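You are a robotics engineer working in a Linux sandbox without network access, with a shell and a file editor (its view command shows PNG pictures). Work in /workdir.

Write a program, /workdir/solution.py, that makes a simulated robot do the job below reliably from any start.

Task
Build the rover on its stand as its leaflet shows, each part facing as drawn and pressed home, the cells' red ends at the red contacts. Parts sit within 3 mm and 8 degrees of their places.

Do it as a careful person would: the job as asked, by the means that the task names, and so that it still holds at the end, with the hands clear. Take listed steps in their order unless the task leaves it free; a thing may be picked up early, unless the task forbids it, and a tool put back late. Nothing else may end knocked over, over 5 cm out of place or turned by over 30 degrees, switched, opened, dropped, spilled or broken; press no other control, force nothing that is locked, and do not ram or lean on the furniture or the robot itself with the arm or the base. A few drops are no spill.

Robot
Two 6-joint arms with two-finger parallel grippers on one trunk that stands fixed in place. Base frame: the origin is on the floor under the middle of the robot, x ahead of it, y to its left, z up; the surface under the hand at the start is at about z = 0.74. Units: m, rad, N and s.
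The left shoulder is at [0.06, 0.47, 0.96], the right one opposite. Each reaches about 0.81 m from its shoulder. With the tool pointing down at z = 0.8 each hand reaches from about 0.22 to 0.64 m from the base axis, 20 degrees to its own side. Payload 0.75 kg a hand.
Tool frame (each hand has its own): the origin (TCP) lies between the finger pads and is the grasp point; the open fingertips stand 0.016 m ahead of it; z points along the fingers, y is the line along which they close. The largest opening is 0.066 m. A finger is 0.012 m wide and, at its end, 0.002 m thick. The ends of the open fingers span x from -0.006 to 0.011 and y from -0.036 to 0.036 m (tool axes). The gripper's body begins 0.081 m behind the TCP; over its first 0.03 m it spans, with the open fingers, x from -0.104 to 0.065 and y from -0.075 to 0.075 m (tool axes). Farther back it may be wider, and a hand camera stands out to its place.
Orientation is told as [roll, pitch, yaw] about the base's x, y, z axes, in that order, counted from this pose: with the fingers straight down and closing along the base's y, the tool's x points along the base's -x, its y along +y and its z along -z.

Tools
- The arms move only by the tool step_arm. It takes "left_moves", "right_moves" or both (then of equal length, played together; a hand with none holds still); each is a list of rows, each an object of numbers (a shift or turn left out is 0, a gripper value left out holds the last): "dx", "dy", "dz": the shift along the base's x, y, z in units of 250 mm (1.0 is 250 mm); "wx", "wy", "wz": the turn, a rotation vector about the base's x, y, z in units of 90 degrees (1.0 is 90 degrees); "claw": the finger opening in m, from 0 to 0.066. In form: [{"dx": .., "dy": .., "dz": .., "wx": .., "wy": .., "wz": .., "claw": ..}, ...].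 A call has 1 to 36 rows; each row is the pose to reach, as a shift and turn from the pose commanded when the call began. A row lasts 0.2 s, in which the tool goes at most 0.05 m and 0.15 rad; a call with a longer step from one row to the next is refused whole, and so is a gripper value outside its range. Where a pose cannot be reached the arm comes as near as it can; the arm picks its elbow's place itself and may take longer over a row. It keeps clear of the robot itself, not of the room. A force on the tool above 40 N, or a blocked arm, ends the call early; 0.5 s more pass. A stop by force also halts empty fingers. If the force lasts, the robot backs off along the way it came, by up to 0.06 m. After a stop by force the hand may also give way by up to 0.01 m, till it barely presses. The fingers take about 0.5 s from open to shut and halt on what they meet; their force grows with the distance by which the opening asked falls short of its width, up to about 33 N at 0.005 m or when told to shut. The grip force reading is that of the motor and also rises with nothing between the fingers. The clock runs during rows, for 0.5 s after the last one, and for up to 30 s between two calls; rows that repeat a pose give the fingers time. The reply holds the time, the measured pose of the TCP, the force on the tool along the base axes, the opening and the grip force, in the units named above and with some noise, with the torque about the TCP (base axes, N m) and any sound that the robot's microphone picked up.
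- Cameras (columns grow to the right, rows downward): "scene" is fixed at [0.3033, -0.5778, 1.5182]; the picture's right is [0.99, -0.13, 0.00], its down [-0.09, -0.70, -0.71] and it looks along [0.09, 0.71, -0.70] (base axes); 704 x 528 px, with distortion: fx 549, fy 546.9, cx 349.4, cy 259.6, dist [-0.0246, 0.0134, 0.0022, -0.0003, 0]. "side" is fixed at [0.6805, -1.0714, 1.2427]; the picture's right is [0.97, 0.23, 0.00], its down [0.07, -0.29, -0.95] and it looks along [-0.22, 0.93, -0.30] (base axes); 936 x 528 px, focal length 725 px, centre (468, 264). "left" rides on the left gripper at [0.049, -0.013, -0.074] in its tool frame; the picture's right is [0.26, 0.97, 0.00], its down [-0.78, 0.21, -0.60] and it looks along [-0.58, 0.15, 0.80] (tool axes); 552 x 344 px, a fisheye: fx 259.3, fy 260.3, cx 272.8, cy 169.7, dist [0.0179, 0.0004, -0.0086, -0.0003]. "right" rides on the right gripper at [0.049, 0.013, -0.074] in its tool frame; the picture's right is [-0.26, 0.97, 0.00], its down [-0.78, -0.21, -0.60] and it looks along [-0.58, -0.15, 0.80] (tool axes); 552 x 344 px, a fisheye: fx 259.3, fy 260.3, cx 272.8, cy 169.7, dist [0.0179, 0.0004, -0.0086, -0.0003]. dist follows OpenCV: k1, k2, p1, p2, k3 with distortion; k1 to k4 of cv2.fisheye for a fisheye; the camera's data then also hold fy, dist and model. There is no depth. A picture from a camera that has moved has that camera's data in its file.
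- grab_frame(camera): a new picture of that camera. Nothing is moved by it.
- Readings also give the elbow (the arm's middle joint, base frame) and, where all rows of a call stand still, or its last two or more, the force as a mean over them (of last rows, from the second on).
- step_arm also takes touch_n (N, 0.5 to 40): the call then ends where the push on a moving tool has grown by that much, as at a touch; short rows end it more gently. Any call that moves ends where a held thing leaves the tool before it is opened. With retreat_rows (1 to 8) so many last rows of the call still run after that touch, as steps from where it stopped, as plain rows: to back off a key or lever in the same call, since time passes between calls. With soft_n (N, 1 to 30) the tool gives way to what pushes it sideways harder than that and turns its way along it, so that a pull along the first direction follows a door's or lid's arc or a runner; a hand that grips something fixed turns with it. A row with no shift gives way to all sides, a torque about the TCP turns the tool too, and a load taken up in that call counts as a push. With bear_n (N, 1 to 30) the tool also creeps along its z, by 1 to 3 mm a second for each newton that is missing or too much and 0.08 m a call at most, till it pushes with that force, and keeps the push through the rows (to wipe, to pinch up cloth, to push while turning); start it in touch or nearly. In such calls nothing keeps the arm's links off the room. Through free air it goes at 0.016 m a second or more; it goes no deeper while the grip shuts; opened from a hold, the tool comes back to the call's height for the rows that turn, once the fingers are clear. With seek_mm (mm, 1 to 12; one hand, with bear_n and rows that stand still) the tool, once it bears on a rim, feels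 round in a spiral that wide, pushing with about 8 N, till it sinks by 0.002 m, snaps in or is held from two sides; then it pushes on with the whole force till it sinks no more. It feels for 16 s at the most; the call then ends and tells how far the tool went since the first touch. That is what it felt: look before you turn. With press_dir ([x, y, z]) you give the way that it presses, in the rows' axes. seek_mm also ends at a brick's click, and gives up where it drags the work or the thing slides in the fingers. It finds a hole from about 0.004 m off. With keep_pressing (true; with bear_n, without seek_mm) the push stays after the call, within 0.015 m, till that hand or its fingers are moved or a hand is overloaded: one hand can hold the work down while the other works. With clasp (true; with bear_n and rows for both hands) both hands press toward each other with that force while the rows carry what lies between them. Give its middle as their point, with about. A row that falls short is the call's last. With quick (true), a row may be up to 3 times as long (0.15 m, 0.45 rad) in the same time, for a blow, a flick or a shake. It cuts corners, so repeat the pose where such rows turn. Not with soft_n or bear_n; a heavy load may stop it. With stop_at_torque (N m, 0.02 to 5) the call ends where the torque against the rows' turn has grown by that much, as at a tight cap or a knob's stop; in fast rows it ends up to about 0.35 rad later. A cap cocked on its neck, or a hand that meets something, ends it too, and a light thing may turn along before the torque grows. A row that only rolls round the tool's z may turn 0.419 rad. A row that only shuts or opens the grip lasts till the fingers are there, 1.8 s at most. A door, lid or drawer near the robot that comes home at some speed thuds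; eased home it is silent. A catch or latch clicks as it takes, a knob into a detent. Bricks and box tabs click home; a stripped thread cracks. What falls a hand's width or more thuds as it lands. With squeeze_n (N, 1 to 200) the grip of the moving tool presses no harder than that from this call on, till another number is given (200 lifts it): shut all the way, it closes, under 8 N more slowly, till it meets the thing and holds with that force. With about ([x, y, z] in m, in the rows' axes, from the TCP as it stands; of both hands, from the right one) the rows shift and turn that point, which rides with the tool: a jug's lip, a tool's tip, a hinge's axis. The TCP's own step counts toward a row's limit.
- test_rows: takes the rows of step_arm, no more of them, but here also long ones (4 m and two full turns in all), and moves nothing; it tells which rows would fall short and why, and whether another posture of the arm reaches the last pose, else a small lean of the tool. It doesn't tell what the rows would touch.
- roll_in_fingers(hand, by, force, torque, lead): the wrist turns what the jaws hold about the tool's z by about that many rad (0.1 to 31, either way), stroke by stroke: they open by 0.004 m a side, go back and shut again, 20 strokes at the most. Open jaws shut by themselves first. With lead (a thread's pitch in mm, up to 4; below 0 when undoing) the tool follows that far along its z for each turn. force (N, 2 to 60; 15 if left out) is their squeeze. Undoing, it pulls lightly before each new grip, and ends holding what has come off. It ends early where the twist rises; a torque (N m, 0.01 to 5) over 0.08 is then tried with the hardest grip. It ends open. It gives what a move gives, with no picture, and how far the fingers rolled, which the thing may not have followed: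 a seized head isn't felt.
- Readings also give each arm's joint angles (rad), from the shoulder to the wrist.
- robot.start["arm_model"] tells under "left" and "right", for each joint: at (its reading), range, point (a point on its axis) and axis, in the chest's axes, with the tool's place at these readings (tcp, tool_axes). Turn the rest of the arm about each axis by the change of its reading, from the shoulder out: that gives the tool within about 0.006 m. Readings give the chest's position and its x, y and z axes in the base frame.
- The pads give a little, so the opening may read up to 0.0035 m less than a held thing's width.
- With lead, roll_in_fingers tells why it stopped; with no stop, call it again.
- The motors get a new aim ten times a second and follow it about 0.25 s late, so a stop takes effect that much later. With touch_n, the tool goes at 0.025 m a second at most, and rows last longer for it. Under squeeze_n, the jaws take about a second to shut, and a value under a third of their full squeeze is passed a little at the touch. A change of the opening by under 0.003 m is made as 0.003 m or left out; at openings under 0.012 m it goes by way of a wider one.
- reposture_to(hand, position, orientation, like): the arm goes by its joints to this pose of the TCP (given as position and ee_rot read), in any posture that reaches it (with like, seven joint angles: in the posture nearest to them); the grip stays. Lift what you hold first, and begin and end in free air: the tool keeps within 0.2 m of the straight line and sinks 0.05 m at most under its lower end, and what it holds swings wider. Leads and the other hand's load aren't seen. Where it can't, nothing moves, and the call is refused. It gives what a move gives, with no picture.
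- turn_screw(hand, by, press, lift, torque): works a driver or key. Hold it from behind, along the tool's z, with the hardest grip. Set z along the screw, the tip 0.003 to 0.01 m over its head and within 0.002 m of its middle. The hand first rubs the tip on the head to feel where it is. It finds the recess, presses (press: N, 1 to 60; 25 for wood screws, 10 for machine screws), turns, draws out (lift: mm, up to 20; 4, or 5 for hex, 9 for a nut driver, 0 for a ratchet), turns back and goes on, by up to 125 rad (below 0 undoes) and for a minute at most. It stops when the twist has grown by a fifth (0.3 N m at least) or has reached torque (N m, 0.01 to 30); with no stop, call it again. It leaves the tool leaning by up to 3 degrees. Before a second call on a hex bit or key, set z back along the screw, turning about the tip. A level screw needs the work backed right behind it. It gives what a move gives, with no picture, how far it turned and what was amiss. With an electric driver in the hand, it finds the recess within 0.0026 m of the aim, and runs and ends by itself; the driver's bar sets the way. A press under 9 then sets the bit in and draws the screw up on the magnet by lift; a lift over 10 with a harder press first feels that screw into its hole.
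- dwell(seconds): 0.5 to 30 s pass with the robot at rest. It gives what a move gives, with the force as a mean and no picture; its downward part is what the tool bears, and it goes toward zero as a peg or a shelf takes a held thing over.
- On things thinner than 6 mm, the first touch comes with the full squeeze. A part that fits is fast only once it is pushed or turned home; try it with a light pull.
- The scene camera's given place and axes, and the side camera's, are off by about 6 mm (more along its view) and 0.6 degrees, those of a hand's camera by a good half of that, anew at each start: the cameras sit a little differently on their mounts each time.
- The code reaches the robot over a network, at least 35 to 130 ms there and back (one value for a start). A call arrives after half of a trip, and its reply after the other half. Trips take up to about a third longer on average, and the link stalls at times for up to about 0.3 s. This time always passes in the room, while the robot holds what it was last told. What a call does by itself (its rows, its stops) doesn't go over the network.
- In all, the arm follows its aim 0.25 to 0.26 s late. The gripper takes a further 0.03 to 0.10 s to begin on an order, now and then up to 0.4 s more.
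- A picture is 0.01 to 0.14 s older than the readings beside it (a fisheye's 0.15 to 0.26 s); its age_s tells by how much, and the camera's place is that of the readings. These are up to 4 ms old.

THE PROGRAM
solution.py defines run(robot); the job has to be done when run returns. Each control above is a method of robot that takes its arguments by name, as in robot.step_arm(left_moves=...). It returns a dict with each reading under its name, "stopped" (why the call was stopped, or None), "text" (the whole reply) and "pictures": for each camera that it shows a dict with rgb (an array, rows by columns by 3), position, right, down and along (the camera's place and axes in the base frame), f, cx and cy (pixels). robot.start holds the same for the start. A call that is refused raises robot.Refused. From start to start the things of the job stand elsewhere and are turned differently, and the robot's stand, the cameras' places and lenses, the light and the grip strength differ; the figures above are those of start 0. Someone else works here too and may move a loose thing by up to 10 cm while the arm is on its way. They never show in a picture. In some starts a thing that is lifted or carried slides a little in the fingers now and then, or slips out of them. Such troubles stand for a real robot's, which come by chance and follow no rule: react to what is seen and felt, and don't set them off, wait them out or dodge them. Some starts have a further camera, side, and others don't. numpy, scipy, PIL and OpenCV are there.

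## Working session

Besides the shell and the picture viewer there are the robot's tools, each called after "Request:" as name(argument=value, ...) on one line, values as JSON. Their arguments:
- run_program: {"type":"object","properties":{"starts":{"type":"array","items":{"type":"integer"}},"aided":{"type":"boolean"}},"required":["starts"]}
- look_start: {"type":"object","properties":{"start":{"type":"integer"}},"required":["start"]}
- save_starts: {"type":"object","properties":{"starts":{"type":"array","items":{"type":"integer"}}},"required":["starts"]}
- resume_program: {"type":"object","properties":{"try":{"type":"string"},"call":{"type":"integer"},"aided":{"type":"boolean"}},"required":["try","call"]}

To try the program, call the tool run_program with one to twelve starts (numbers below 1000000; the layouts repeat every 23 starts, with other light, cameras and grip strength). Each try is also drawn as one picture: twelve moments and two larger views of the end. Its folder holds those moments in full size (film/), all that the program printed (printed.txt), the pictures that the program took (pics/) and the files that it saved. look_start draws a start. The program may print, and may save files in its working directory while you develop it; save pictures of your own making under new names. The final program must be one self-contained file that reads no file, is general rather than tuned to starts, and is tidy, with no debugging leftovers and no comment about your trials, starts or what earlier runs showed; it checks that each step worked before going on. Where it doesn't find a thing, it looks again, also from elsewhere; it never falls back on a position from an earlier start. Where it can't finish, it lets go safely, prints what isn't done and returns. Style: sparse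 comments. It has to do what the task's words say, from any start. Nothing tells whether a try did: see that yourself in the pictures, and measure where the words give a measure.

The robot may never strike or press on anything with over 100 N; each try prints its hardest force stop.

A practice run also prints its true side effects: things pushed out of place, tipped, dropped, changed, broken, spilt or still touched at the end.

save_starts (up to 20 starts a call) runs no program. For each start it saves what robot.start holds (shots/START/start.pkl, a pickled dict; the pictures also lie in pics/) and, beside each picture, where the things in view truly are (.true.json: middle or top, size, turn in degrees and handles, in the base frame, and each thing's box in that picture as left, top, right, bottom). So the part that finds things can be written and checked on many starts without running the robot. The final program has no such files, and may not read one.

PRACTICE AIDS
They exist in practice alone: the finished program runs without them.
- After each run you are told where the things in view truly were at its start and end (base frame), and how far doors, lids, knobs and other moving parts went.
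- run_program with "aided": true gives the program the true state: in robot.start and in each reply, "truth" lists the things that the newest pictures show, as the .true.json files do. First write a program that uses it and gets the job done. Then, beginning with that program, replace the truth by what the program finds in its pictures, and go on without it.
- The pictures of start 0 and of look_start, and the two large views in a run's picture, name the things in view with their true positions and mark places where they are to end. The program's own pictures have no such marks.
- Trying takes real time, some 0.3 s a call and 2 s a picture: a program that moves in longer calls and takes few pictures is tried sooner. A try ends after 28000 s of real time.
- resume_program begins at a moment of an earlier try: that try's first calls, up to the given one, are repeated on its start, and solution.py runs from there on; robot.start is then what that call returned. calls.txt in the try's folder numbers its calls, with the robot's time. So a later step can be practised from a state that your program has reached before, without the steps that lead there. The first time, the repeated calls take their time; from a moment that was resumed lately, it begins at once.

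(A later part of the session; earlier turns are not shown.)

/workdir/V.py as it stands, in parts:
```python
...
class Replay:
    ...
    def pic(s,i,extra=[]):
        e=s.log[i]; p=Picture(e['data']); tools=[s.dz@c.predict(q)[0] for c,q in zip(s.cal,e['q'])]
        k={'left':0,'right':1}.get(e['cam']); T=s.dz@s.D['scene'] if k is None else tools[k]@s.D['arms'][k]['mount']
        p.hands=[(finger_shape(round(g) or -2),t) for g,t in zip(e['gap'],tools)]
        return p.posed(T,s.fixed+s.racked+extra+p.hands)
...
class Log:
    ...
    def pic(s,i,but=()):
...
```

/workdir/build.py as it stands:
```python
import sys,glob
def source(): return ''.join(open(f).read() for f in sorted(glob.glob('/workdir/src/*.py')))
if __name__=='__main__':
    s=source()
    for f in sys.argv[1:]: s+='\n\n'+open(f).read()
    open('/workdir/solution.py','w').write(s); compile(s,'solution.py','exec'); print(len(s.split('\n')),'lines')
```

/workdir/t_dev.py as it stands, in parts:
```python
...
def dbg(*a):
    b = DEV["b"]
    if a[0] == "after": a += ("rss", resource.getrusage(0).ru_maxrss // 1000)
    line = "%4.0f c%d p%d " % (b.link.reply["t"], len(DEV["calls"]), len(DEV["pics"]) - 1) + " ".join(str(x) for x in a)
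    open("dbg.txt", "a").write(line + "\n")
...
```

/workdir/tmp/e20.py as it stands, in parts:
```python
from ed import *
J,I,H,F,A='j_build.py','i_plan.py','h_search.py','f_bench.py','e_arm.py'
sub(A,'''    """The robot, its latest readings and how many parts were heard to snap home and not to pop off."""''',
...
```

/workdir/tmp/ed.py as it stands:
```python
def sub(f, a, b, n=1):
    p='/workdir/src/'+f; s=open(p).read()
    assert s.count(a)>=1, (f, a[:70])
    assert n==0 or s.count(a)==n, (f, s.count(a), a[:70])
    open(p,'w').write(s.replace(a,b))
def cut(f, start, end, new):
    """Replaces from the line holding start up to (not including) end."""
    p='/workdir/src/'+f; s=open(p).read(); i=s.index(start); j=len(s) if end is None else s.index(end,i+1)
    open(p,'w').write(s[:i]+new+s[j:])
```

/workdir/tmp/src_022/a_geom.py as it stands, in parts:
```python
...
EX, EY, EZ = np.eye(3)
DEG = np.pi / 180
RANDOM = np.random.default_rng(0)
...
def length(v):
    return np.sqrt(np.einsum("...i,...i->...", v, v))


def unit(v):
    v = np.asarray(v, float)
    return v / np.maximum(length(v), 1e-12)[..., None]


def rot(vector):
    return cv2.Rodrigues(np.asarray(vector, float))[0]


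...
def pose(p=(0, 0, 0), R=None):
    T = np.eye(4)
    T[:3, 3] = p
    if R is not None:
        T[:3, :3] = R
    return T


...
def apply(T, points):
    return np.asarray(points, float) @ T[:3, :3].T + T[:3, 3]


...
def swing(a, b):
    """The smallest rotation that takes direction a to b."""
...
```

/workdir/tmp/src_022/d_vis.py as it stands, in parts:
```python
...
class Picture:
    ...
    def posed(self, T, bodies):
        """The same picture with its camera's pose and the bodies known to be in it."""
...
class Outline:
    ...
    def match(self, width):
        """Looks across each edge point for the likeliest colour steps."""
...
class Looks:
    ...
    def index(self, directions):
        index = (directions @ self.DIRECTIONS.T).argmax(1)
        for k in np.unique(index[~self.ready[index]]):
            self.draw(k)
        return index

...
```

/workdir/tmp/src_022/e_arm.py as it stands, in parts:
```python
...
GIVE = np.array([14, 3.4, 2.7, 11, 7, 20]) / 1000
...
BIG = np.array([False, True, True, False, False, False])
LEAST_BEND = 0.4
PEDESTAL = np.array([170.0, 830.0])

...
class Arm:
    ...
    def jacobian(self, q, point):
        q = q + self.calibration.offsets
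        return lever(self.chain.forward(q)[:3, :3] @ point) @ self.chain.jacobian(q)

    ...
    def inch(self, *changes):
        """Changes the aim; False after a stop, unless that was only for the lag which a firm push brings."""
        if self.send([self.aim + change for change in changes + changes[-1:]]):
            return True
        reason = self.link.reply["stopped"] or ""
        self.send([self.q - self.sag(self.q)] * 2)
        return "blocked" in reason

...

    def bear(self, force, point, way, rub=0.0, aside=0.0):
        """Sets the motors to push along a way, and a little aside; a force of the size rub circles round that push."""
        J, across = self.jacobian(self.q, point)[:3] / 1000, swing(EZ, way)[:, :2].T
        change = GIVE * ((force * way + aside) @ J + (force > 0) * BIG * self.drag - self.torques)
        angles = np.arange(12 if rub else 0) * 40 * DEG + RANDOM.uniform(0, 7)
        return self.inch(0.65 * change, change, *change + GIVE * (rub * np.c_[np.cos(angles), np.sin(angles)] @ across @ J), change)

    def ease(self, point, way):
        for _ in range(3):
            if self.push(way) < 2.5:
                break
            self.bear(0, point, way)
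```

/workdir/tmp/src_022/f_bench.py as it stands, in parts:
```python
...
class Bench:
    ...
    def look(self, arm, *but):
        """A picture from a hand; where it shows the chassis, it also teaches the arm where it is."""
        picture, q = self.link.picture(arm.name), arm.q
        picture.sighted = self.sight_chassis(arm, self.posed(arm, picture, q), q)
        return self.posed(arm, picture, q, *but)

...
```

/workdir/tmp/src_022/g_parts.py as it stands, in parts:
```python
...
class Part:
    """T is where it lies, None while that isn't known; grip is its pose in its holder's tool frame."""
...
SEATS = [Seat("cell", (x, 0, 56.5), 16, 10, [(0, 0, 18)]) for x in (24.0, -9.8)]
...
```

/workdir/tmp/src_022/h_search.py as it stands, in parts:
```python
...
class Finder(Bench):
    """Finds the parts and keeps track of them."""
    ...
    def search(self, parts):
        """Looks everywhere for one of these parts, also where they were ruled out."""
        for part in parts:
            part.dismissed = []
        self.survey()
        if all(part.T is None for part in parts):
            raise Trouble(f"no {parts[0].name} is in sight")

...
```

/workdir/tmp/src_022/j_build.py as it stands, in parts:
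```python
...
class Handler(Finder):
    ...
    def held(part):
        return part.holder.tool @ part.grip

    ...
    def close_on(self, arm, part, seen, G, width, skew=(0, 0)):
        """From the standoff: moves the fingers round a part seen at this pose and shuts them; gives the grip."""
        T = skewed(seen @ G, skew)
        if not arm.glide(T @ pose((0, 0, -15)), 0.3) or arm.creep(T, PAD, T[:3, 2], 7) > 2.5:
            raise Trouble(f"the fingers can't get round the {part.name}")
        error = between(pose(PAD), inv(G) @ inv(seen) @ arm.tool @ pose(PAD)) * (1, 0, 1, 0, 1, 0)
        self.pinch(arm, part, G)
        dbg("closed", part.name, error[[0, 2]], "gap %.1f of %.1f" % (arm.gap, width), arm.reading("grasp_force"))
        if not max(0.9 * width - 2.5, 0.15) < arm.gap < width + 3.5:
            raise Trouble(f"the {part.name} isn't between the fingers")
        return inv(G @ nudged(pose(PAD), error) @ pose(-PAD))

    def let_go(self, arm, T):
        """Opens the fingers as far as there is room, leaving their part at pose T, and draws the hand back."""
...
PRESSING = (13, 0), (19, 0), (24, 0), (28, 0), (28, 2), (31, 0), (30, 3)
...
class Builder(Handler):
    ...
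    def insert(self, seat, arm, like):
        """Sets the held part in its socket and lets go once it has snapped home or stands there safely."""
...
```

```bash
cd /workdir; cat mkresume.py; cat tmp/x_cling.py | head -40; cat > tmp/wh.py <<'E'
import glob,re,sys
for f in sorted(sum((glob.glob('/workdir/runs/%s*/dbg.txt'%a) for a in sys.argv[1:]),[])):
    out=[];cur=None
    for l in open(f):
        if 'peck wheel' in l: cur='' ; out.append('')
        elif cur is not None:
            if 'after' in l or 'unsnapped' in l: out[-1]+='U' if 'unsnapped' in l else ''; cur=None
            elif '~' in l: out[-1]+=('b' if 'blocked' in l else '')+('!' if 'snap' in l else '')
            elif '  press' in l: out[-1]+='p'
    print(f[14:-8],out)
E
python tmp/wh.py 019 020 021 022
```

```text
# mkresume.py RUN CALL body.py : solution.py that rebuilds the bench as it was after that call and runs experiment(b)
import sys,base64; sys.path.insert(0,'/workdir')
from V import *
import build
run,c,body=sys.argv[1],int(sys.argv[2]),sys.argv[3]; L=Log(run)
n=sum(1 for k,r in L.calls[:c] if r is None)-1; steps=[r for k,r in L.calls[:c] if r is not None]
e={k:v for k,v in L.pics[n].items() if k not in('jpg','truth','data')}; s0=start(L.n%23)
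S=dict(e=e,arms=L.D['arms'],aims=L.D['aims'][len(steps)],first={k:s0[k] for k in ('arm_model','chest position','chest axes')},last=steps[-1])
tail='''
import base64
STATE = pickle.loads(base64.b64decode(%r))
def _run(robot):
    robot.start = {**STATE["first"], **STATE["last"], **robot.start}; e = STATE["e"]
    b = Builder(robot, [Part(x.name) for x in SEATS]); b.margin = 20; b.easel = list(zip((LEAFLET, LEAFLET_FOOT), e["easel"])); b.rover = e["rover"]; b.scene_camera = e["scene"]
    for k, (a, d) in enumerate(zip(b.arms, STATE["arms"])):
        a.chain = Chain(2 * k - 1, d["shoulder"], d["heading"]); c = a.calibration = Calibration(a.chain); S = d["sightings"]; c.add(*S[0]); c.sightings = list(S[:-1]); c.add(*S[-1]); c.add(*c.sightings.pop()); a.mount = d["mount"]; a.aim = STATE["aims"][k]
    a = b.arms[0]; R = rot(-a.chain.heading * EZ); origin = pose(a.motors.shoulder - R @ a.chain.shoulder, R)
    b.walls.append((Shape([box("blind", (PEDESTAL[0] - 300, 0), (300, 620), (600, PEDESTAL[1]))], 100), inv(origin)))
    for p, s, (n, T, h, grip, seated) in zip(b.parts, SEATS, e["parts"]):
        p.T, p.grip, p.seat = T, grip, s if seated else None
        if h: p.holder = b.arms[h == "right"]; p.holder.load = p; p.width = p.holder.gap + 1; p.likeness = 1
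    experiment(b)
''' % base64.b64encode(pickle.dumps(S))
s=build.source()+'\n\n'+open('t_dev.py').read().replace('r["t"] > 3600','r["t"] > 6000')+tail+open(body).read()
open('solution.py','w').write(s); compile(s,'solution.py','exec'); print(len(s))
def experiment(b):
    left, arm = b.arms
    R0 = arm.tool[:3, :3]
    def once(R, spot, force, tag):
        tip = (1.8, 0, 16) + (4.9, 2.1, 0) * np.clip(6 * -EZ @ R, -1, 1)
        T = pose(spot - R @ tip, R)
        if apart(arm.tool, T)[1] > 0.2:
            arm.glide(shifted(arm.tool, 50 * EZ)); arm.follow([arm.joints(shifted(T, 60 * EZ))]); b.look(arm)
        arm.glide(shifted(T, 8 * EZ), 0.3, 0)
        arm.creep(shifted(T, -5 * EZ), tip, -EZ, 5); z0 = apply(arm.tool, tip)[2]
        for _ in range(2): arm.bear(force, tip, -EZ)
        arm.send([arm.aim] * 20); z1, F = apply(arm.tool, tip)[2], arm.force[2]
        arm.ease(tip, -EZ); begin = arm.tool
        arm.glide(shifted(begin, 9 * EZ), 0.1)
        pull = arm.force; went = apart(begin, arm.tool)[0]
        print(tag, "F %.0f sank %.1f went %.1f" % (F, z0 - z1, went), pull)
        if pull[2] > -4.5: return False
        arm.glide(begin, 0.1); P = pose(tip); side = unit(np.cross(begin[:3, 2], EZ))
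        for a in (12, 24, 36):
            T = nudged(begin @ P, np.r_[0, 0, 0, -side * a * DEG]) @ inv(P)
            arm.glide(T, 0.2); arm.glide(shifted(T, 9 * EZ), 0.1); print("   steeper", a, "went %.1f" % apart(T, arm.tool)[0], arm.force)
            if arm.force[2] > -3.5: return False
            arm.glide(T, 0.1)
        return True
    top, port = np.array([76, 0, 101.5]), np.array([42.6, -7, 98.1])
    def rolled(yz): return min((R0 @ rot(a * DEG * EZ) for a in range(-100, 101, 2)), key=lambda R: abs(R[2, 1] - yz) + (R[2, 0] > 0))
    for R, spot, forces, tag in ((rolled(0), port, (12, 20, 30), "level port"), (rolled(0.35), port, (12, 20, 30), "0.35 port"), (rolled(0.35), top, (12, 20, 30), "0.35 top"), (R0, top, (7, 9, 12, 15, 18, 22), "lean top"), (R0, port, (18, 22), "lean port")):
        print(R[2] * 10)
        for force in forces:
            if once(R, spot, force, tag): return
019_start15 ['ppb!p', 'pp!p', 'ppb!p', 'pp!p']
019_start16 ['pbpbpbpbpbpbpU', 'p!p', 'pp!p', 'ppbpb!p', 'ppb!p']
019_start18 ['pbpbpbpb!p', 'pp!p', 'pbpbpbpbpbpbpU', 'pbpbpbpbpbpbpU', 'ppb!p', 'pp!p']
019_start21 ['ppb!p', 'pp!p', 'ppb!p', 'ppb!p']
019_start25 ['U', 'U', 'U', 'U', 'U', 'U', 'U', 'U', 'U', 'U', 'U', 'U', 'U', 'U', 'U', 'U', 'U', 'U', 'U', '']
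019_start32 ['ppb!p', 'pp!p', 'ppb!p', 'pp!p']
019_start35 ['pb!p', 'pp!p', 'ppb!p', 'pp!p']
019_start36 ['ppb!p', 'ppb!p', 'ppbpbpb!p', 'ppb!p']
022_start46 ['ppb!p', 'pp!p', 'ppb!p', 'pp!p']
022_start50 ['ppb!p', 'pp!p', 'ppbpbpb!p', 'pp!p']
022_start52 ['ppb!p', 'pp!p', 'p!p', 'pp!p']
022_start54 ['ppb!p', 'pp!p', 'ppb!p', 'pp!p']
022_start56 ['pbpb!p', 'ppbpb!p', 'ppb!p', 'pp!p']
022_start60 ['ppb!p', 'p!p', 'pbpb!p', 'pp!p']
022_start65 ['ppbpbpbpbpbpU', 'pbpbpbpbpbpbpU', 'ppbpbpbpbpbpU', 'pb!p', 'pp!p', 'ppbpb!p', 'pp!p']
022_start66 ['ppb!p', 'pp!p', 'p!p', 'pp!p']
```

```bash
cd /workdir; cat > tmp/e30.py <<'E'
from ed import *
cut('e_arm.py','    def bear(self, force','    def ease(', '''    def bear(self, force, point, way, rub=0.0, aside=0.0):
        """Sets the motors to push along a way, and a little aside; a force of the size rub circles round that push."""
        J, across = self.jacobian(self.q, point)[:3] / 1000, swing(EZ, way)[:, :2].T
        push, relief = force * way + aside, across @ J[:, 0] @ across
        # The base joint counts as blocked beyond a certain torque, so a hard push leans away from its axis.
        excess = push @ J[:, 0] - np.clip(push @ J[:, 0], -BASE_TORQUE, BASE_TORQUE)
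        push -= unit(relief) * np.clip(excess / length(relief), -0.35 * force, 0.35 * force)
        change = GIVE * (push @ J + (force > 0) * BIG * self.drag - self.torques)
        angles = np.arange(12 if rub else 0) * 40 * DEG + RANDOM.uniform(0, 7)
        return self.inch(0.65 * change, change, *change + GIVE * (rub * np.c_[np.cos(angles), np.sin(angles)] @ across @ J), change)

''')
sub('e_arm.py','LEAST_BEND = 0.4\n','LEAST_BEND, BASE_TORQUE = 0.4, 8.2\n')
E
cd tmp; python e30.py; cd ..; grep -n "def unit" -A4 src/a_geom.py; sed -n 340,349p runs/022_start65/dbg.txt | cut -c1-160; sed -n 1045,1060p runs/022_start65/calls.txt | cut -c1-150
cat > tmp/x_wheel.py <<'E'
def experiment(b):
    arm = b.arms[1]; part = arm.load; seat = SEATS[12]; way = seat.push
    point = apply(part.grip, part.kind.tip); begin = apply(arm.tool, point)
    arm.idle = np.array([3., -1.3, 0]); arm.drag = arm.torques * 0
    J = arm.jacobian(arm.q, point)[:3] / 1000
    print("J0", J[:, 0] * 1000, "torques", arm.torques, "lag", arm.lag * 1e3)
    for force in (10, 13, 16, 18, 20, 22, 24, 26, 28, 30):
        arm.bear(force, point, way)
        print(force, apply(arm.tool, point) - begin, arm.force, "tq", arm.torques, "lag", arm.lag * 1e3, b.link.snaps, b.link.reply["stopped"])
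        if b.link.snaps: break
    arm.ease(point, way); b.link.jolted = True
    b.look(arm); print("rover", b.rover[:3, 3], apply(arm.tool, point) - begin)
E
python mkresume.py 022_start65 1054 tmp/x_wheel.py
```

```text
23:def unit(v):
24-    v = np.asarray(v, float)
25-    return v / np.maximum(length(v), 1e-12)[..., None]
26-
27-
1651 c1020 p233 next wheel left [('finish', inf), ('hand_over', 8.0)]
1660 c1023 p234 grip wheel 0.92 gap 19.3 [-0.3  0.  -0.3 -0.1 -1.1  0.3] 
1676 c1035 p235 closed wheel [0.5 0.4] gap 54.0 of 55.4 33.2
1685 c1040 p236 grip wheel 2.00 gap 54.0 [-0.3 -0.1 -0.2 -0.5  0.8 -0.2] 
1685 c1040 p236 next wheel right [('finish', 0.5)]
1692 c1043 p237 grip wheel 1.61 gap 54.0 [ 0.1 -0.  -0.1  0.1  0.  -0.7] 
1698 c1045 p237   eyes 212.14915931062092 123.68672395354557
1698 c1047 p239 watch wheel 1.47 gap 54.0 [-0.1 -0.2  0.3 -0.3  0.   1.7] 
1698 c1047 p239 peck wheel 0
1704 c1052 p239   feel [ 1.1 -9.7 -0.4] push 6.6 [-7.2 -7.9  4.3]
1045 1697.9 s step_arm
1046 1697.9 s grab_frame
1047 1698.2 s grab_frame
1048 1699.8 s step_arm
1049 1700.7 s step_arm
1050 1701.7 s step_arm
1051 1702.7 s step_arm
1052 1703.6 s step_arm
1053 1705.0 s step_arm
1054 1708.7 s step_arm
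1055 1710.1 s step_arm
1056 1711.4 s step_arm
1057 1712.5 s step_arm
1058 1713.4 s step_arm
1059 1714.9 s step_arm
1060 1715.9 s step_arm
280717
```

Request:
resume_program(try="022_start65", call=1054)

```text
start 65: the program ran to its end; ended at 1721 s after 9 calls; force stops 0; side effects: rv wheel3 is still touched; picture: runs/023_start65/film.png
truly, at the start (base frame, m): rover wheel middle [0.555, 0.389, 0.771], turned 0.0 degrees; rover wheel middle [0.555, 0.343, 0.771], turned 0.0 degrees; rover wheel middle [0.555, 0.297, 0.771], turned 0.0 degrees; rover wheel middle [0.555, 0.251, 0.771], turned 0.0 degrees; rover cell middle [0.347, 0.24, 0.753], turned -90.0 degrees; rover cell middle [0.387, 0.24, 0.753], turned -90.0 degrees; rover computer middle [0.399, 0.46, 0.748], turned 90.0 degrees; rover heat sink middle [0.543, 0.191, 0.748], turned 171.0 degrees; motor board middle [0.359, -0.061, 0.752], turned -59.0 degrees; rover fuse middle [0.647, 0.152, 0.743], turned 135.0 degrees; rover lamp middle [0.406, -0.108, 0.752], turned 93.0 degrees; rover lamp middle [0.633, -0.106, 0.752], turned 178.0 degrees; laser scanner middle [0.31, -0.016, 0.758], turned 109.0 degrees; camera mast middle [0.596, 0.062, 0.751], turned 125.0 degrees; range sensor middle [0.548, -0.306, 0.747], turned 38.0 degrees; rover bumper middle [0.68, -0.233, 0.75], turned 28.0 degrees
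truly, at the end (base frame, m): rover wheel middle [0.555, 0.389, 0.771], turned 0.0 degrees; rover wheel middle [0.555, 0.343, 0.771], turned 0.0 degrees; rover wheel middle [0.555, 0.297, 0.771], turned 0.0 degrees; rover wheel middle [0.522, 0.023, 0.784], turned 0.0 degrees; rover cell middle [0.452, 0.081, 0.807], turned -89.0 degrees; rover cell middle [0.486, 0.081, 0.807], turned -90.0 degrees; rover computer middle [0.469, 0.081, 0.831], turned -90.0 degrees; rover heat sink middle [0.475, 0.082, 0.833], turned -90.0 degrees; motor board middle [0.442, 0.082, 0.834], turned -90.0 degrees; rover fuse middle [0.526, 0.052, 0.809], turned -90.0 degrees; rover lamp middle [0.403, 0.05, 0.809], turned 51.0 degrees; rover lamp middle [0.403, 0.112, 0.807], turned -155.0 degrees; laser scanner middle [0.549, 0.081, 0.826], turned 86.0 degrees; camera mast middle [0.401, 0.082, 0.848], turned -89.0 degrees; range sensor middle [0.374, 0.081, 0.814], turned -90.0 degrees; rover bumper middle [0.357, 0.081, 0.806], turned 89.0 degrees
J0 [-489.9  465.7    0. ] torques [ 2.7  0.2  0.3 -0.1  0.8  0. ] lag [43.7  9.4 -6.2 -4.4 11.1  6.9]
10 [-0.   0.4 -0. ] [ 6.3 -2.1  0.2] tq [ 4.1  0.8  1.1 -0.3  1.3 -0. ] lag [ 70.1   4.9 -10.9  -0.9  11.7   1. ] 0 None
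13 [0.1 2.7 1.2] [ 5.2 -7.1  0.5] tq [5.8 0.3 0.2 0.  1.4 0. ] lag [ 92.7  -1.6 -16.9   4.9  17.6   3.1] 0 None
16 [0.4 3.3 1.3] [  1.1 -15.1   0. ] tq [ 7.4 -1.5 -2.3  0.8  1.2  0. ] lag [114.5  -9.2 -20.3  16.2  17.3  -0.1] 0 None
18 [0.6 3.6 1.7] [ -0.8 -19.8  -0.9] tq [ 8.8 -2.8 -3.7  1.1  1.3 -0. ] lag [125.7 -10.7 -21.6  13.1  17.5   7.5] 0 None
20 [0.7 3.8 1.8] [ -1.3 -19.9  -0.5] tq [ 8.6 -2.6 -3.6  1.1  1.1 -0.1] lag [117.8  -9.9 -16.5  25.3  14.3  -2.9] 0 None
22 [0.6 4.3 2.2] [  1.8 -16.2  -0.3] tq [ 7.8 -1.9 -2.6  1.1  1.1  0.1] lag [111.   -9.6 -21.   19.2  14.8   7.8] 1 None
rover [0. 0. 0.] [0.8 4.8 3. ]
t 1720 cpu 1 pics 1 calls 9 seated 12 [] rss 158
```

```bash
cd /workdir; cat > tmp/e31.py <<'E'
from ed import *
cut('e_arm.py','    def bear(self, force','    def ease(', '''    def bear(self, force, point, way, rub=0.0, aside=0.0):
        """Sets the motors to push along a way, and a little aside; a force of the size rub circles round that push."""
        J, across = self.jacobian(self.q, point)[:3] / 1000, swing(EZ, way)[:, :2].T
        push, relief, lag = force * way + aside, across @ J[:, 0] @ across, self.lag[0]
        # The base joint counts as blocked beyond a certain lag, so a hard push leans to where it needs less of that joint.
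        excess = push @ J[:, 0] - np.clip(push @ J[:, 0], -MOST_LAG / GIVE[0], MOST_LAG / GIVE[0])
        push -= unit(relief) * np.clip(excess / length(relief), -0.3 * force, 0.3 * force)
        change = GIVE * (push @ J + (force > 0) * BIG * self.drag - self.torques)
        angles = np.arange(12 if rub else 0) * 40 * DEG + RANDOM.uniform(0, 7)
        changes = np.vstack([0.65 * change, change, change + GIVE * (rub * np.c_[np.cos(angles), np.sin(angles)] @ across @ J), change])
        changes[:, 0] = np.clip(changes[:, 0], -MOST_LAG - lag, MOST_LAG - lag)
        return self.inch(*changes)

''')
sub('e_arm.py','LEAST_BEND, BASE_TORQUE = 0.4, 8.2\n','LEAST_BEND, MOST_LAG = 0.4, 0.12\n')
sub('j_build.py','T[:3, 2], 7) > 2.5:','T[:3, 2], 7) > 2.5 + self.leeway:')
E
cd tmp; python e31.py; cd ..
cat > tmp/x_wheel.py <<'E'
def experiment(b):
    arm = b.arms[1]; part = arm.load; seat = SEATS[12]; way = seat.push
    point = apply(part.grip, part.kind.tip); begin = apply(arm.tool, point)
    arm.idle = np.array([3., -1.3, 0]); arm.drag = arm.torques * 0
    for force, rub in PRESSING:
        arm.bear(force, point, way, rub)
        print(force, apply(arm.tool, point) - begin, arm.force, "tq", arm.torques, "lag", arm.lag * 1e3, b.link.snaps, b.link.reply["stopped"])
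    arm.ease(point, way); b.link.jolted = True
    print(apply(arm.tool, point) - begin, arm.force)
    b.let_go(arm, b.held(part))
E
python mkresume.py 022_start65 1054 tmp/x_wheel.py; sed -n 60,140p V.py; ls runs/022_start60
```

```text
280721
    """A bench with a replay's calibration and parts found from its pictures."""
    R=Replay(run); R.racked=[]
    b=(cls or Finder)(FakeRobot(R.n),[Part(x.name) for x in SEATS]); b.easel=R.fixed[3:]; b.margin=20
    for a,c,d in zip(b.arms,R.cal,R.D['arms']):
        a.chain=c.chain; a.calibration=c; a.mount=d['mount']
        T=a.motors.forward(a.home); b.link.reply[a.name+'_position']=T[:3,3]/1000; b.link.reply[a.name+'_ee_rot']=Rotation.from_matrix(T[:3,:3]@TOOL_DOWN).as_euler('xyz')
    f=f'/workdir/tmp/found_{run}.pkl'
    if not os.path.exists(f):
        C=Chart([R.pic(i) for i in range(17)])
        for p in b.lost(): b.identify(p,C)
        pickle.dump([p.T for p in b.parts],open(f,'wb'))
    for p,T in zip(b.parts,pickle.load(open(f,'rb'))):
        p.T=T.copy()
        if p.name not in RACKED: p.T[2,3]-=min(p.kind.lowest(p.T),0) if p.kind.lowest(p.T)<0 else p.kind.lowest(p.T)*(p.kind.lowest(p.T)<3)
    return b
class Log:
    def __init__(s,run):
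        D=s.D=pickle.load(open(f'/workdir/runs/{run}/log.pkl','rb')); s.n=int(run.split('start')[1]); s.c=centre(s.n); s.calls,s.pics,s.matches=D['calls'],D['pics'],D['matches']
    def pic(s,i,but=()):
        e=s.pics[i]; p=Picture(dict(e['data'],rgb=cv2.imdecode(e['jpg'],1))); k={'left':0,'right':1}.get(e['cam'])
        p.hands=[(finger_shape(round(g) or -2),t) for g,t in zip(e['gap'],e['tool'])]
        bodies=[(CHASSIS,e.get('rover',pose()))]+STATION[1:]+list(zip((LEAFLET,LEAFLET_FOOT),e['easel']))+p.hands
        for n,T,h,grip,seated in e['parts']:
            if n in but and not seated: continue
            if h: bodies.append((KINDS[n].shape,e['tool'][h=='right']@grip))
            elif T is not None: bodies.append((KINDS[n].shape,T))
        return p.posed(e['scene'] if k is None else e['tool'][k]@e['mount'][k],bodies)
def motors(side): return Chain(side,(60,-470*side,960))
def reply_pose(r,h): return pose(np.array(r[h+'_position'])*1000,Rotation.from_euler('xyz',r[h+'_ee_rot']).as_matrix()@TOOL_DOWN)
ROW=np.array([250,250,250,np.pi/2,np.pi/2,np.pi/2])
def row_step(w): return np.array([w.get(a,0) for a in ('dx','dy','dz','wx','wy','wz')])*ROW
def bench_from(run, i, cls=None):
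    """The bench as it was believed to be at picture i of a run."""
    L=Log(run); e=L.pics[i]
    b=(cls or Builder)(FakeRobot(L.n%23),[Part(x.name) for x in SEATS]); b.margin=20; b.easel=list(zip((LEAFLET,LEAFLET_FOOT),e['easel'])); b.rover=e['rover']; b.scene_camera=e['scene']
    for k,(a,d) in enumerate(zip(b.arms,L.D['arms'])):
        a.chain=Chain(2*k-1,d['shoulder'],d['heading']); c=a.calibration=Calibration(a.chain); S=d['sightings']; c.add(*S[0]); c.sightings=list(S[:-1]); c.add(*S[-1]); c.add(*c.sightings.pop()); a.mount=d['mount']
        T=a.motors.forward(e['q'][k]); b.link.reply[a.name+'_position']=T[:3,3]/1000; b.link.reply[a.name+'_ee_rot']=Rotation.from_matrix(T[:3,:3]@TOOL_DOWN).as_euler('xyz'); b.link.reply[a.name+'_finger_gap']=e['gap'][k]/1000
        a.aim=a.q-a.sag(a.q)
    a=b.arms[0]; R=rot(-a.chain.heading*EZ); origin=pose(a.motors.shoulder-R@a.chain.shoulder,R)
    b.walls.append((Shape([box("blind", (PEDESTAL[0] - 300, 0), (300, 620), (600, PEDESTAL[1]))], 100), inv(origin)))
    for p,s,(n,T,h,grip,seated) in zip(b.parts,SEATS,e['parts']):
        p.T,p.grip,p.seat=T,grip,s if seated else None
        if h: p.holder=b.arms[h=='right']; p.holder.load=p; p.width=p.holder.gap+1; p.likeness=1
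    return L,b
def survey_pictures(run):
    """The bench at the first identification and the pictures taken until then, posed by the final calibration."""
    n=int(re.search(r'p(\d+) identify',open(f'/workdir/runs/{run}/dbg.txt').read()).group(1)); L,b=bench_from(run,n); P=[]
    for i,e in enumerate(L.pics[:n+1]):
        p=Picture(dict(e['data'],rgb=cv2.imdecode(e['jpg'],1))); k={'left':0,'right':1}.get(e['cam']); tools=[a.calibration.predict(q)[0] for a,q in zip(b.arms,e['q'])]
        p.hands=[x for g,t in zip(e['gap'],tools) for x in ((finger_shape(round(g) or -2),t),(PALM,t))]
        P.append(p.posed(b.scene_camera if k is None else tools[k]@b.arms[k].mount,b.bodies()+p.hands))
    return L,b,P
def true_middles(L,name): return np.array([t['centre'] for t in truth0(L.n) if NAMES.get(t['name'])==name])*1000-L.c
calls.txt
dbg.txt
film
film.png
log.pkl
m
pics
printed.txt
sight.txt
solution.py
steps.txt
```

Request:
resume_program(try="022_start65", call=1054)

```text
start 65: the program ran to its end; ended at 1729 s after 10 calls; force stops 0; side effects: none; picture: runs/024_start65/film.png
truly, at the start (base frame, m): rover wheel middle [0.555, 0.389, 0.771], turned 0.0 degrees; rover wheel middle [0.555, 0.343, 0.771], turned 0.0 degrees; rover wheel middle [0.555, 0.297, 0.771], turned 0.0 degrees; rover wheel middle [0.555, 0.251, 0.771], turned 0.0 degrees; rover cell middle [0.347, 0.24, 0.753], turned -90.0 degrees; rover cell middle [0.387, 0.24, 0.753], turned -90.0 degrees; rover computer middle [0.399, 0.46, 0.748], turned 90.0 degrees; rover heat sink middle [0.543, 0.191, 0.748], turned 171.0 degrees; motor board middle [0.359, -0.061, 0.752], turned -59.0 degrees; rover fuse middle [0.647, 0.152, 0.743], turned 135.0 degrees; rover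 lamp middle [0.406, -0.108, 0.752], turned 93.0 degrees; rover lamp middle [0.633, -0.106, 0.752], turned 178.0 degrees; laser scanner middle [0.31, -0.016, 0.758], turned 109.0 degrees; camera mast middle [0.596, 0.062, 0.751], turned 125.0 degrees; range sensor middle [0.548, -0.306, 0.747], turned 38.0 degrees; rover bumper middle [0.68, -0.233, 0.75], turned 28.0 degrees
truly, at the end (base frame, m): rover wheel middle [0.555, 0.389, 0.771], turned 0.0 degrees; rover wheel middle [0.555, 0.343, 0.771], turned 0.0 degrees; rover wheel middle [0.555, 0.297, 0.771], turned 0.0 degrees; rover wheel middle [0.522, 0.023, 0.78], turned 0.0 degrees; rover cell middle [0.453, 0.08, 0.805], turned -89.0 degrees; rover cell middle [0.487, 0.08, 0.805], turned -90.0 degrees; rover computer middle [0.47, 0.08, 0.829], turned -90.0 degrees; rover heat sink middle [0.476, 0.08, 0.832], turned -90.0 degrees; motor board middle [0.443, 0.08, 0.833], turned -90.0 degrees; rover fuse middle [0.527, 0.052, 0.806], turned -90.0 degrees; rover lamp middle [0.404, 0.049, 0.808], turned 51.0 degrees; rover lamp middle [0.404, 0.111, 0.808], turned -155.0 degrees; laser scanner middle [0.55, 0.08, 0.823], turned 86.0 degrees; camera mast middle [0.403, 0.08, 0.847], turned -88.0 degrees; range sensor middle [0.375, 0.08, 0.814], turned -90.0 degrees; rover bumper middle [0.358, 0.08, 0.806], turned 90.0 degrees
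13 [-0.1  0.6  0.4] [ 4.7 -5.2  0. ] tq [ 4.8  0.1  0.2 -0.1  1.3 -0. ] lag [ 89.    5.2 -14.5  -3.9  14.6   4.2] 0 None
19 [0.2 3.1 1.3] [  5.  -11.7  -1.4] tq [ 7.8 -1.5 -1.3  0.5  1.7  0. ] lag [115.9  -4.1 -15.2   9.7  19.3   2.7] 0 None
24 [0.5 3.5 1.7] [  0.  -17.6  -0.2] tq [ 7.9 -2.1 -3.   1.1  1.1  0. ] lag [118.6  -9.  -24.8  19.2  16.5   6.6] 0 None
28 [0.6 4.4 2.7] [ -3.6 -22.6  -2.2] tq [ 8.4 -4.4 -5.3  1.7  0.7 -0. ] lag [119.6 -16.4 -28.1  33.3   9.6  -4. ] 1 None
28 [1.  4.6 2.7] [ -3.8 -24.5  -3.1] tq [ 9.  -5.4 -6.1  2.   0.9 -0. ] lag [119.1 -14.9 -33.   24.3  11.3  12. ] 1 None
31 [1.2 4.9 2.8] [ -7.  -24.8  -0.6] tq [ 7.6 -4.  -5.7  1.9  0.2  0.1] lag [120.5 -13.8 -31.   26.8   6.1   9.9] 1 None
30 [1.6 4.9 2.9] [ -6.7 -27.3  -1.1] tq [ 9.  -4.7 -6.4  2.   0.4 -0.1] lag [119.8 -15.  -32.   29.3  10.2  10.6] 1 None
[1.6 5.1 3. ] [-3.8 -2.9  0.1]
t 1729 cpu 1 pics 0 calls 10 seated 12 [] rss 113
```

```bash
cd /workdir; grep -n "def mast" -A8 src/c_models.py; cat > tmp/flip.py <<'E'
import sys; sys.path.insert(0,'/workdir')
from V import *
for run in sys.argv[1:]:
    L=Log(run); part=Part('mast'); out=[]
    txt=open(f'/workdir/runs/{run}/dbg.txt').read()
    for l in txt.split('\n'):
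        m=re.search(r'p(\d+) (watch|grip) mast',l)
        if m:
            i=int(m.group(1)); M=[x for x in L.matches if x['pic']==i and x['name']=='mast'][-1]; n=len(M['cam'])
            P=[]
            for j,T,g in zip(range(i-n+1,i+1),M['cam'],M['grey']):
                p=L.pic(j,('mast',)); p.grey=g; P.append(p.posed(T,p.bodies))
            a=Finder.match(part,M['found'],P,2,3)[1]; F=M['found']@pose(R=rot(np.pi*EZ)); b=Finder.match(part,F,P,2,3)[1]
            out.append('%s%.2f/%.2f'%(m.group(2)[0],a,b))
    print(run,' '.join(out))
    print('   ',[re.sub(r'np.float64|\(|\)','',l)[l.index('examine')+13:][:24] for l in txt.split('\n') if 'examine mast' in l])
E
OMP_NUM_THREADS=1 python tmp/flip.py $(cd runs; ls -d 022_* 019_*)
```

```text
124:def mast():
125-    return [box("grey", (0, 0), (6.0, 4.5), (0, 12.0)),
126-            box("grey", (0, 0), (8.0, 6.6), (12.0, 74.60)),
127-            box("grey", (-2.00, 0), (11.00, 17.0), (74.60, 102.0)),
128-            rod("black", (0, 88.0), [(7.0, -18.0), (7.0, -12.0)], axis="x")]
129-
130-
131-def range_sensor():
132-    return [box("black", (0, 0), (1.2, 5.0), (0, 11.0)),
019_start15 g0.55/0.49 g0.63/0.59 g0.76/0.63 g0.79/0.80 g0.11/-0.09 g0.26/0.15 w0.46/0.43 w0.37/0.38
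    ['[1.1 1.  0.9] [0.9789546', '[1.  0.9 0.8] [0.7977142']
019_start16 g0.63/0.56 g0.85/0.70 g0.75/0.59 g0.31/0.12 w0.37/0.21 w0.33/0.29
    ['[1.  0.8 0.8] [0.7935860']
019_start18 g0.32/0.56 g0.36/0.56 g0.14/0.10 g0.41/0.21 w0.45/0.37 w0.46/0.35
    ['[0.6 0.6 0.6] [0.6129981', '[0.5 0.4 0.3] [0.3688112', '[0.6 0.5 0.5] [0.4801809', '[1.1 0.9 0.9] [0.8608195']
019_start21 g0.65/0.53 g0.44/0.42 g0.79/0.78 g0.22/0.19 w0.35/0.37 w0.41/0.37
    ['[1.1 0.9 0.8] [0.8757391']
019_start25 g0.57/0.48 g0.78/0.62 g0.47/0.28 g0.29/0.19 g0.24/0.15 g0.16/0.06 g0.16/0.12 g0.24/0.15 g0.24/0.15 g0.23/0.17 g0.14/0.06 g0.22/0.09 g0.25/0.12 g0.22/0.15 g0.15/0.15 g0.17/0.12 g0.22/0.17 g0.19/0.13 g0.18/0.08 g0.47/0.29 g0.09/-0.08 g0.11/0.01 g0.11/-0.06 g0.20/-0.07 w0.27/0.12 w0.39/0.30 w0.36/0.20 w0.32/0.18 w0.14/0.05 w0.47/0.33 w0.46/0.32
    ['[0.8 0.7 0.7] [0.6717453', '[0.9 0.7 0.6] [0.5173458']
019_start32 g0.39/0.35 g0.17/0.09 g0.76/0.55 g0.66/0.53 g0.60/0.62 g0.63/0.55 g0.81/0.72 g0.88/0.76 g-0.13/-0.15 g0.35/0.27 g0.33/0.37 g0.35/0.31 g0.44/0.46 g0.68/0.63 g0.18/0.18 g0.40/0.33 g0.77/0.71 g0.46/0.35 w0.60/0.43
    ['[1.1 0.8 0.8] [0.8391026', '[1.  0.8 0.8] [0.8258672', '[1.  0.7 0.7] [0.7233065', '[1.  0.8 0.7] [0.7768307', '[1.  0.6 0.5] [0.5461531', '[0.7 0.6 0.6] [0.5020006', '[1.  0.7 0.6] [0.3947076', '[0.3 0.2 0.2] [0.2151971', '[0.2 0.1 0.1] [0.0861050', '[0.7 0.5 0.5] [0.4944004', '[0.8 0.5 0.5] [0.4644307', '[0.7 0.5 0.4] [0.4734163']
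019_start35 g0.96/0.72 g0.96/0.85 g0.71/0.59 g0.21/0.07 g0.50/0.23 g0.58/0.44 g0.83/0.68 g1.28/0.87 g0.80/0.79 g0.50/0.42 w0.53/0.58 w0.47/0.49
    ['[0.9 0.8 0.7] [0.8069835', '[0.9 0.9 0.8] [0.7898974', '[0.9 0.7 0.7] [0.6516958', '[0.9 0.7 0.7] [0.7245153']
019_start36 g0.35/0.15 g0.41/0.20 g1.12/0.84 g1.20/0.94 g0.46/0.29 g0.38/0.33 g0.23/0.14 g0.75/0.62 g0.09/0.08 g0.22/0.24 g0.25/0.13 w0.01/0.02 g0.11/0.09 w-0.01/0.04 w-0.09/-0.11 w0.04/0.05 w-0.06/-0.10 g-0.02/-0.08 g0.24/0.19 g0.23/0.18 w-0.04/-0.05 g0.06/-0.04 w0.09/0.16 g0.07/0.18 w0.09/0.13 g0.01/-0.01 g0.05/0.06
    ['[0.2 0.2 0.2] [0.2014578', '[0.1 0.1 0.1] [0.1376536', '[0.2 0.1 0.1] [0.1441549', '[0.2 0.2 0.1] [0.1560377', '[0.2 0.1 0.1] [0.1254598', '[0.1 0.1 0. ] [0.0530513', '[0.3 0.3 0.3] [0.3288055', '[0.3 0.2 0.2] [0.2236032', '[1.3 1.  0.9] [1.0023693', '[0.4 0.4 0.3] [0.3600946', '[0.3 0.3 0.3] [0.3226058', '[0.9 0.8 0.7] [0.6911959', '[0.8 0.6 0.5] [0.6487365', '[0.7 0.5 0.5] [0.4781685', '[0.1 0.1 0.1] [0.0665256', '[ 0. -0. -0.] [-0.006394', '[0.1 0.1 0.1] [0.0788887', '[ 0. -0. -0.] [-0.003480', '[0.1 0.1 0.1] [0.0765536', '[0.2 0.2 0.2] [0.1966294', '[0.6 0.5 0.5] [0.4723775', '[0.6 0.5 0.5] [0.4844508']
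022_start46 g0.65/0.56 g0.85/0.82 g0.84/0.73 g0.29/0.22 w0.38/0.37 w0.40/0.42
    ['[0.2 0.1 0.1] [0.1263655', '[0.2 0.2 0.2] [0.1989193', '[0.9 0.6 0.5] [0.5824748', '[1.1 0.8 0.8] [0.7770157']
022_start50 g0.66/0.46 g0.69/0.47 g0.27/0.24 g0.31/0.41 w0.45/0.43 w0.52/0.51 w0.44/0.42
    ['[1.  0.8 0.7] [0.8078646', '[0.9 0.7 0.6] [0.6943608']
022_start52 g0.86/0.67 g0.74/0.60 g0.86/0.85 g0.58/0.69 w0.59/0.44
    ['[1.1 0.9 0.8] [0.8911172', '[0.8 0.6 0.6] [0.6365118']
022_start54 g0.62/0.37 g0.71/0.36 g0.73/0.44 g0.79/0.62 g1.00/0.73 g0.74/0.74 g0.41/0.27 w0.58/0.55 w0.52/0.55
    ['[0.7 0.6 0.5] [0.5514195', '[0.9 0.7 0.6] [0.6994442']
022_start56 g0.49/0.48 g0.82/0.75 g0.53/0.40 g0.22/0.14 w0.43/0.39
    ['[0.9 0.7 0.6] [0.6966498']
022_start60 g0.87/0.48 g0.68/0.43 g1.10/1.03 g0.59/0.41 w0.63/0.51 w0.74/0.58
    ['[0.5 0.4 0.4] [0.4126253', '[0.4 0.3 0.3] [0.3136186', '[0.6 0.5 0.5] [0.4697782', '[0.7 0.5 0.4] [0.5416052', '[0.7 0.5 0.5] [0.5042377', '[0.5 0.5 0.5] [0.4696150', '[0.5 0.3 0.3] [0.3214026']
022_start65 g0.81/0.71 g0.81/0.97 g0.62/0.63 g0.35/0.30 w0.51/0.37 w0.52/0.40
    ['[1.  0.8 0.8] [0.7542199', '[0.9 0.7 0.7] [0.6929617', '[ 0. -0. -0.] [-0.003639', '[0.1 0.1 0. ] [0.0515718', '[0.4 0.4 0.4] [0.3740717', '[0.3 0.3 0.3] [0.2960199', '[0.5 0.5 0.4] [0.3878932', '[0.5 0.4 0.3] [0.3918256']
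022_start66 g0.19/0.07 g0.32/0.32 w0.26/0.16
    ['[0.9 0.8 0.8] [0.8202518', '[0.9 0.7 0.6] [0.7146631']
```

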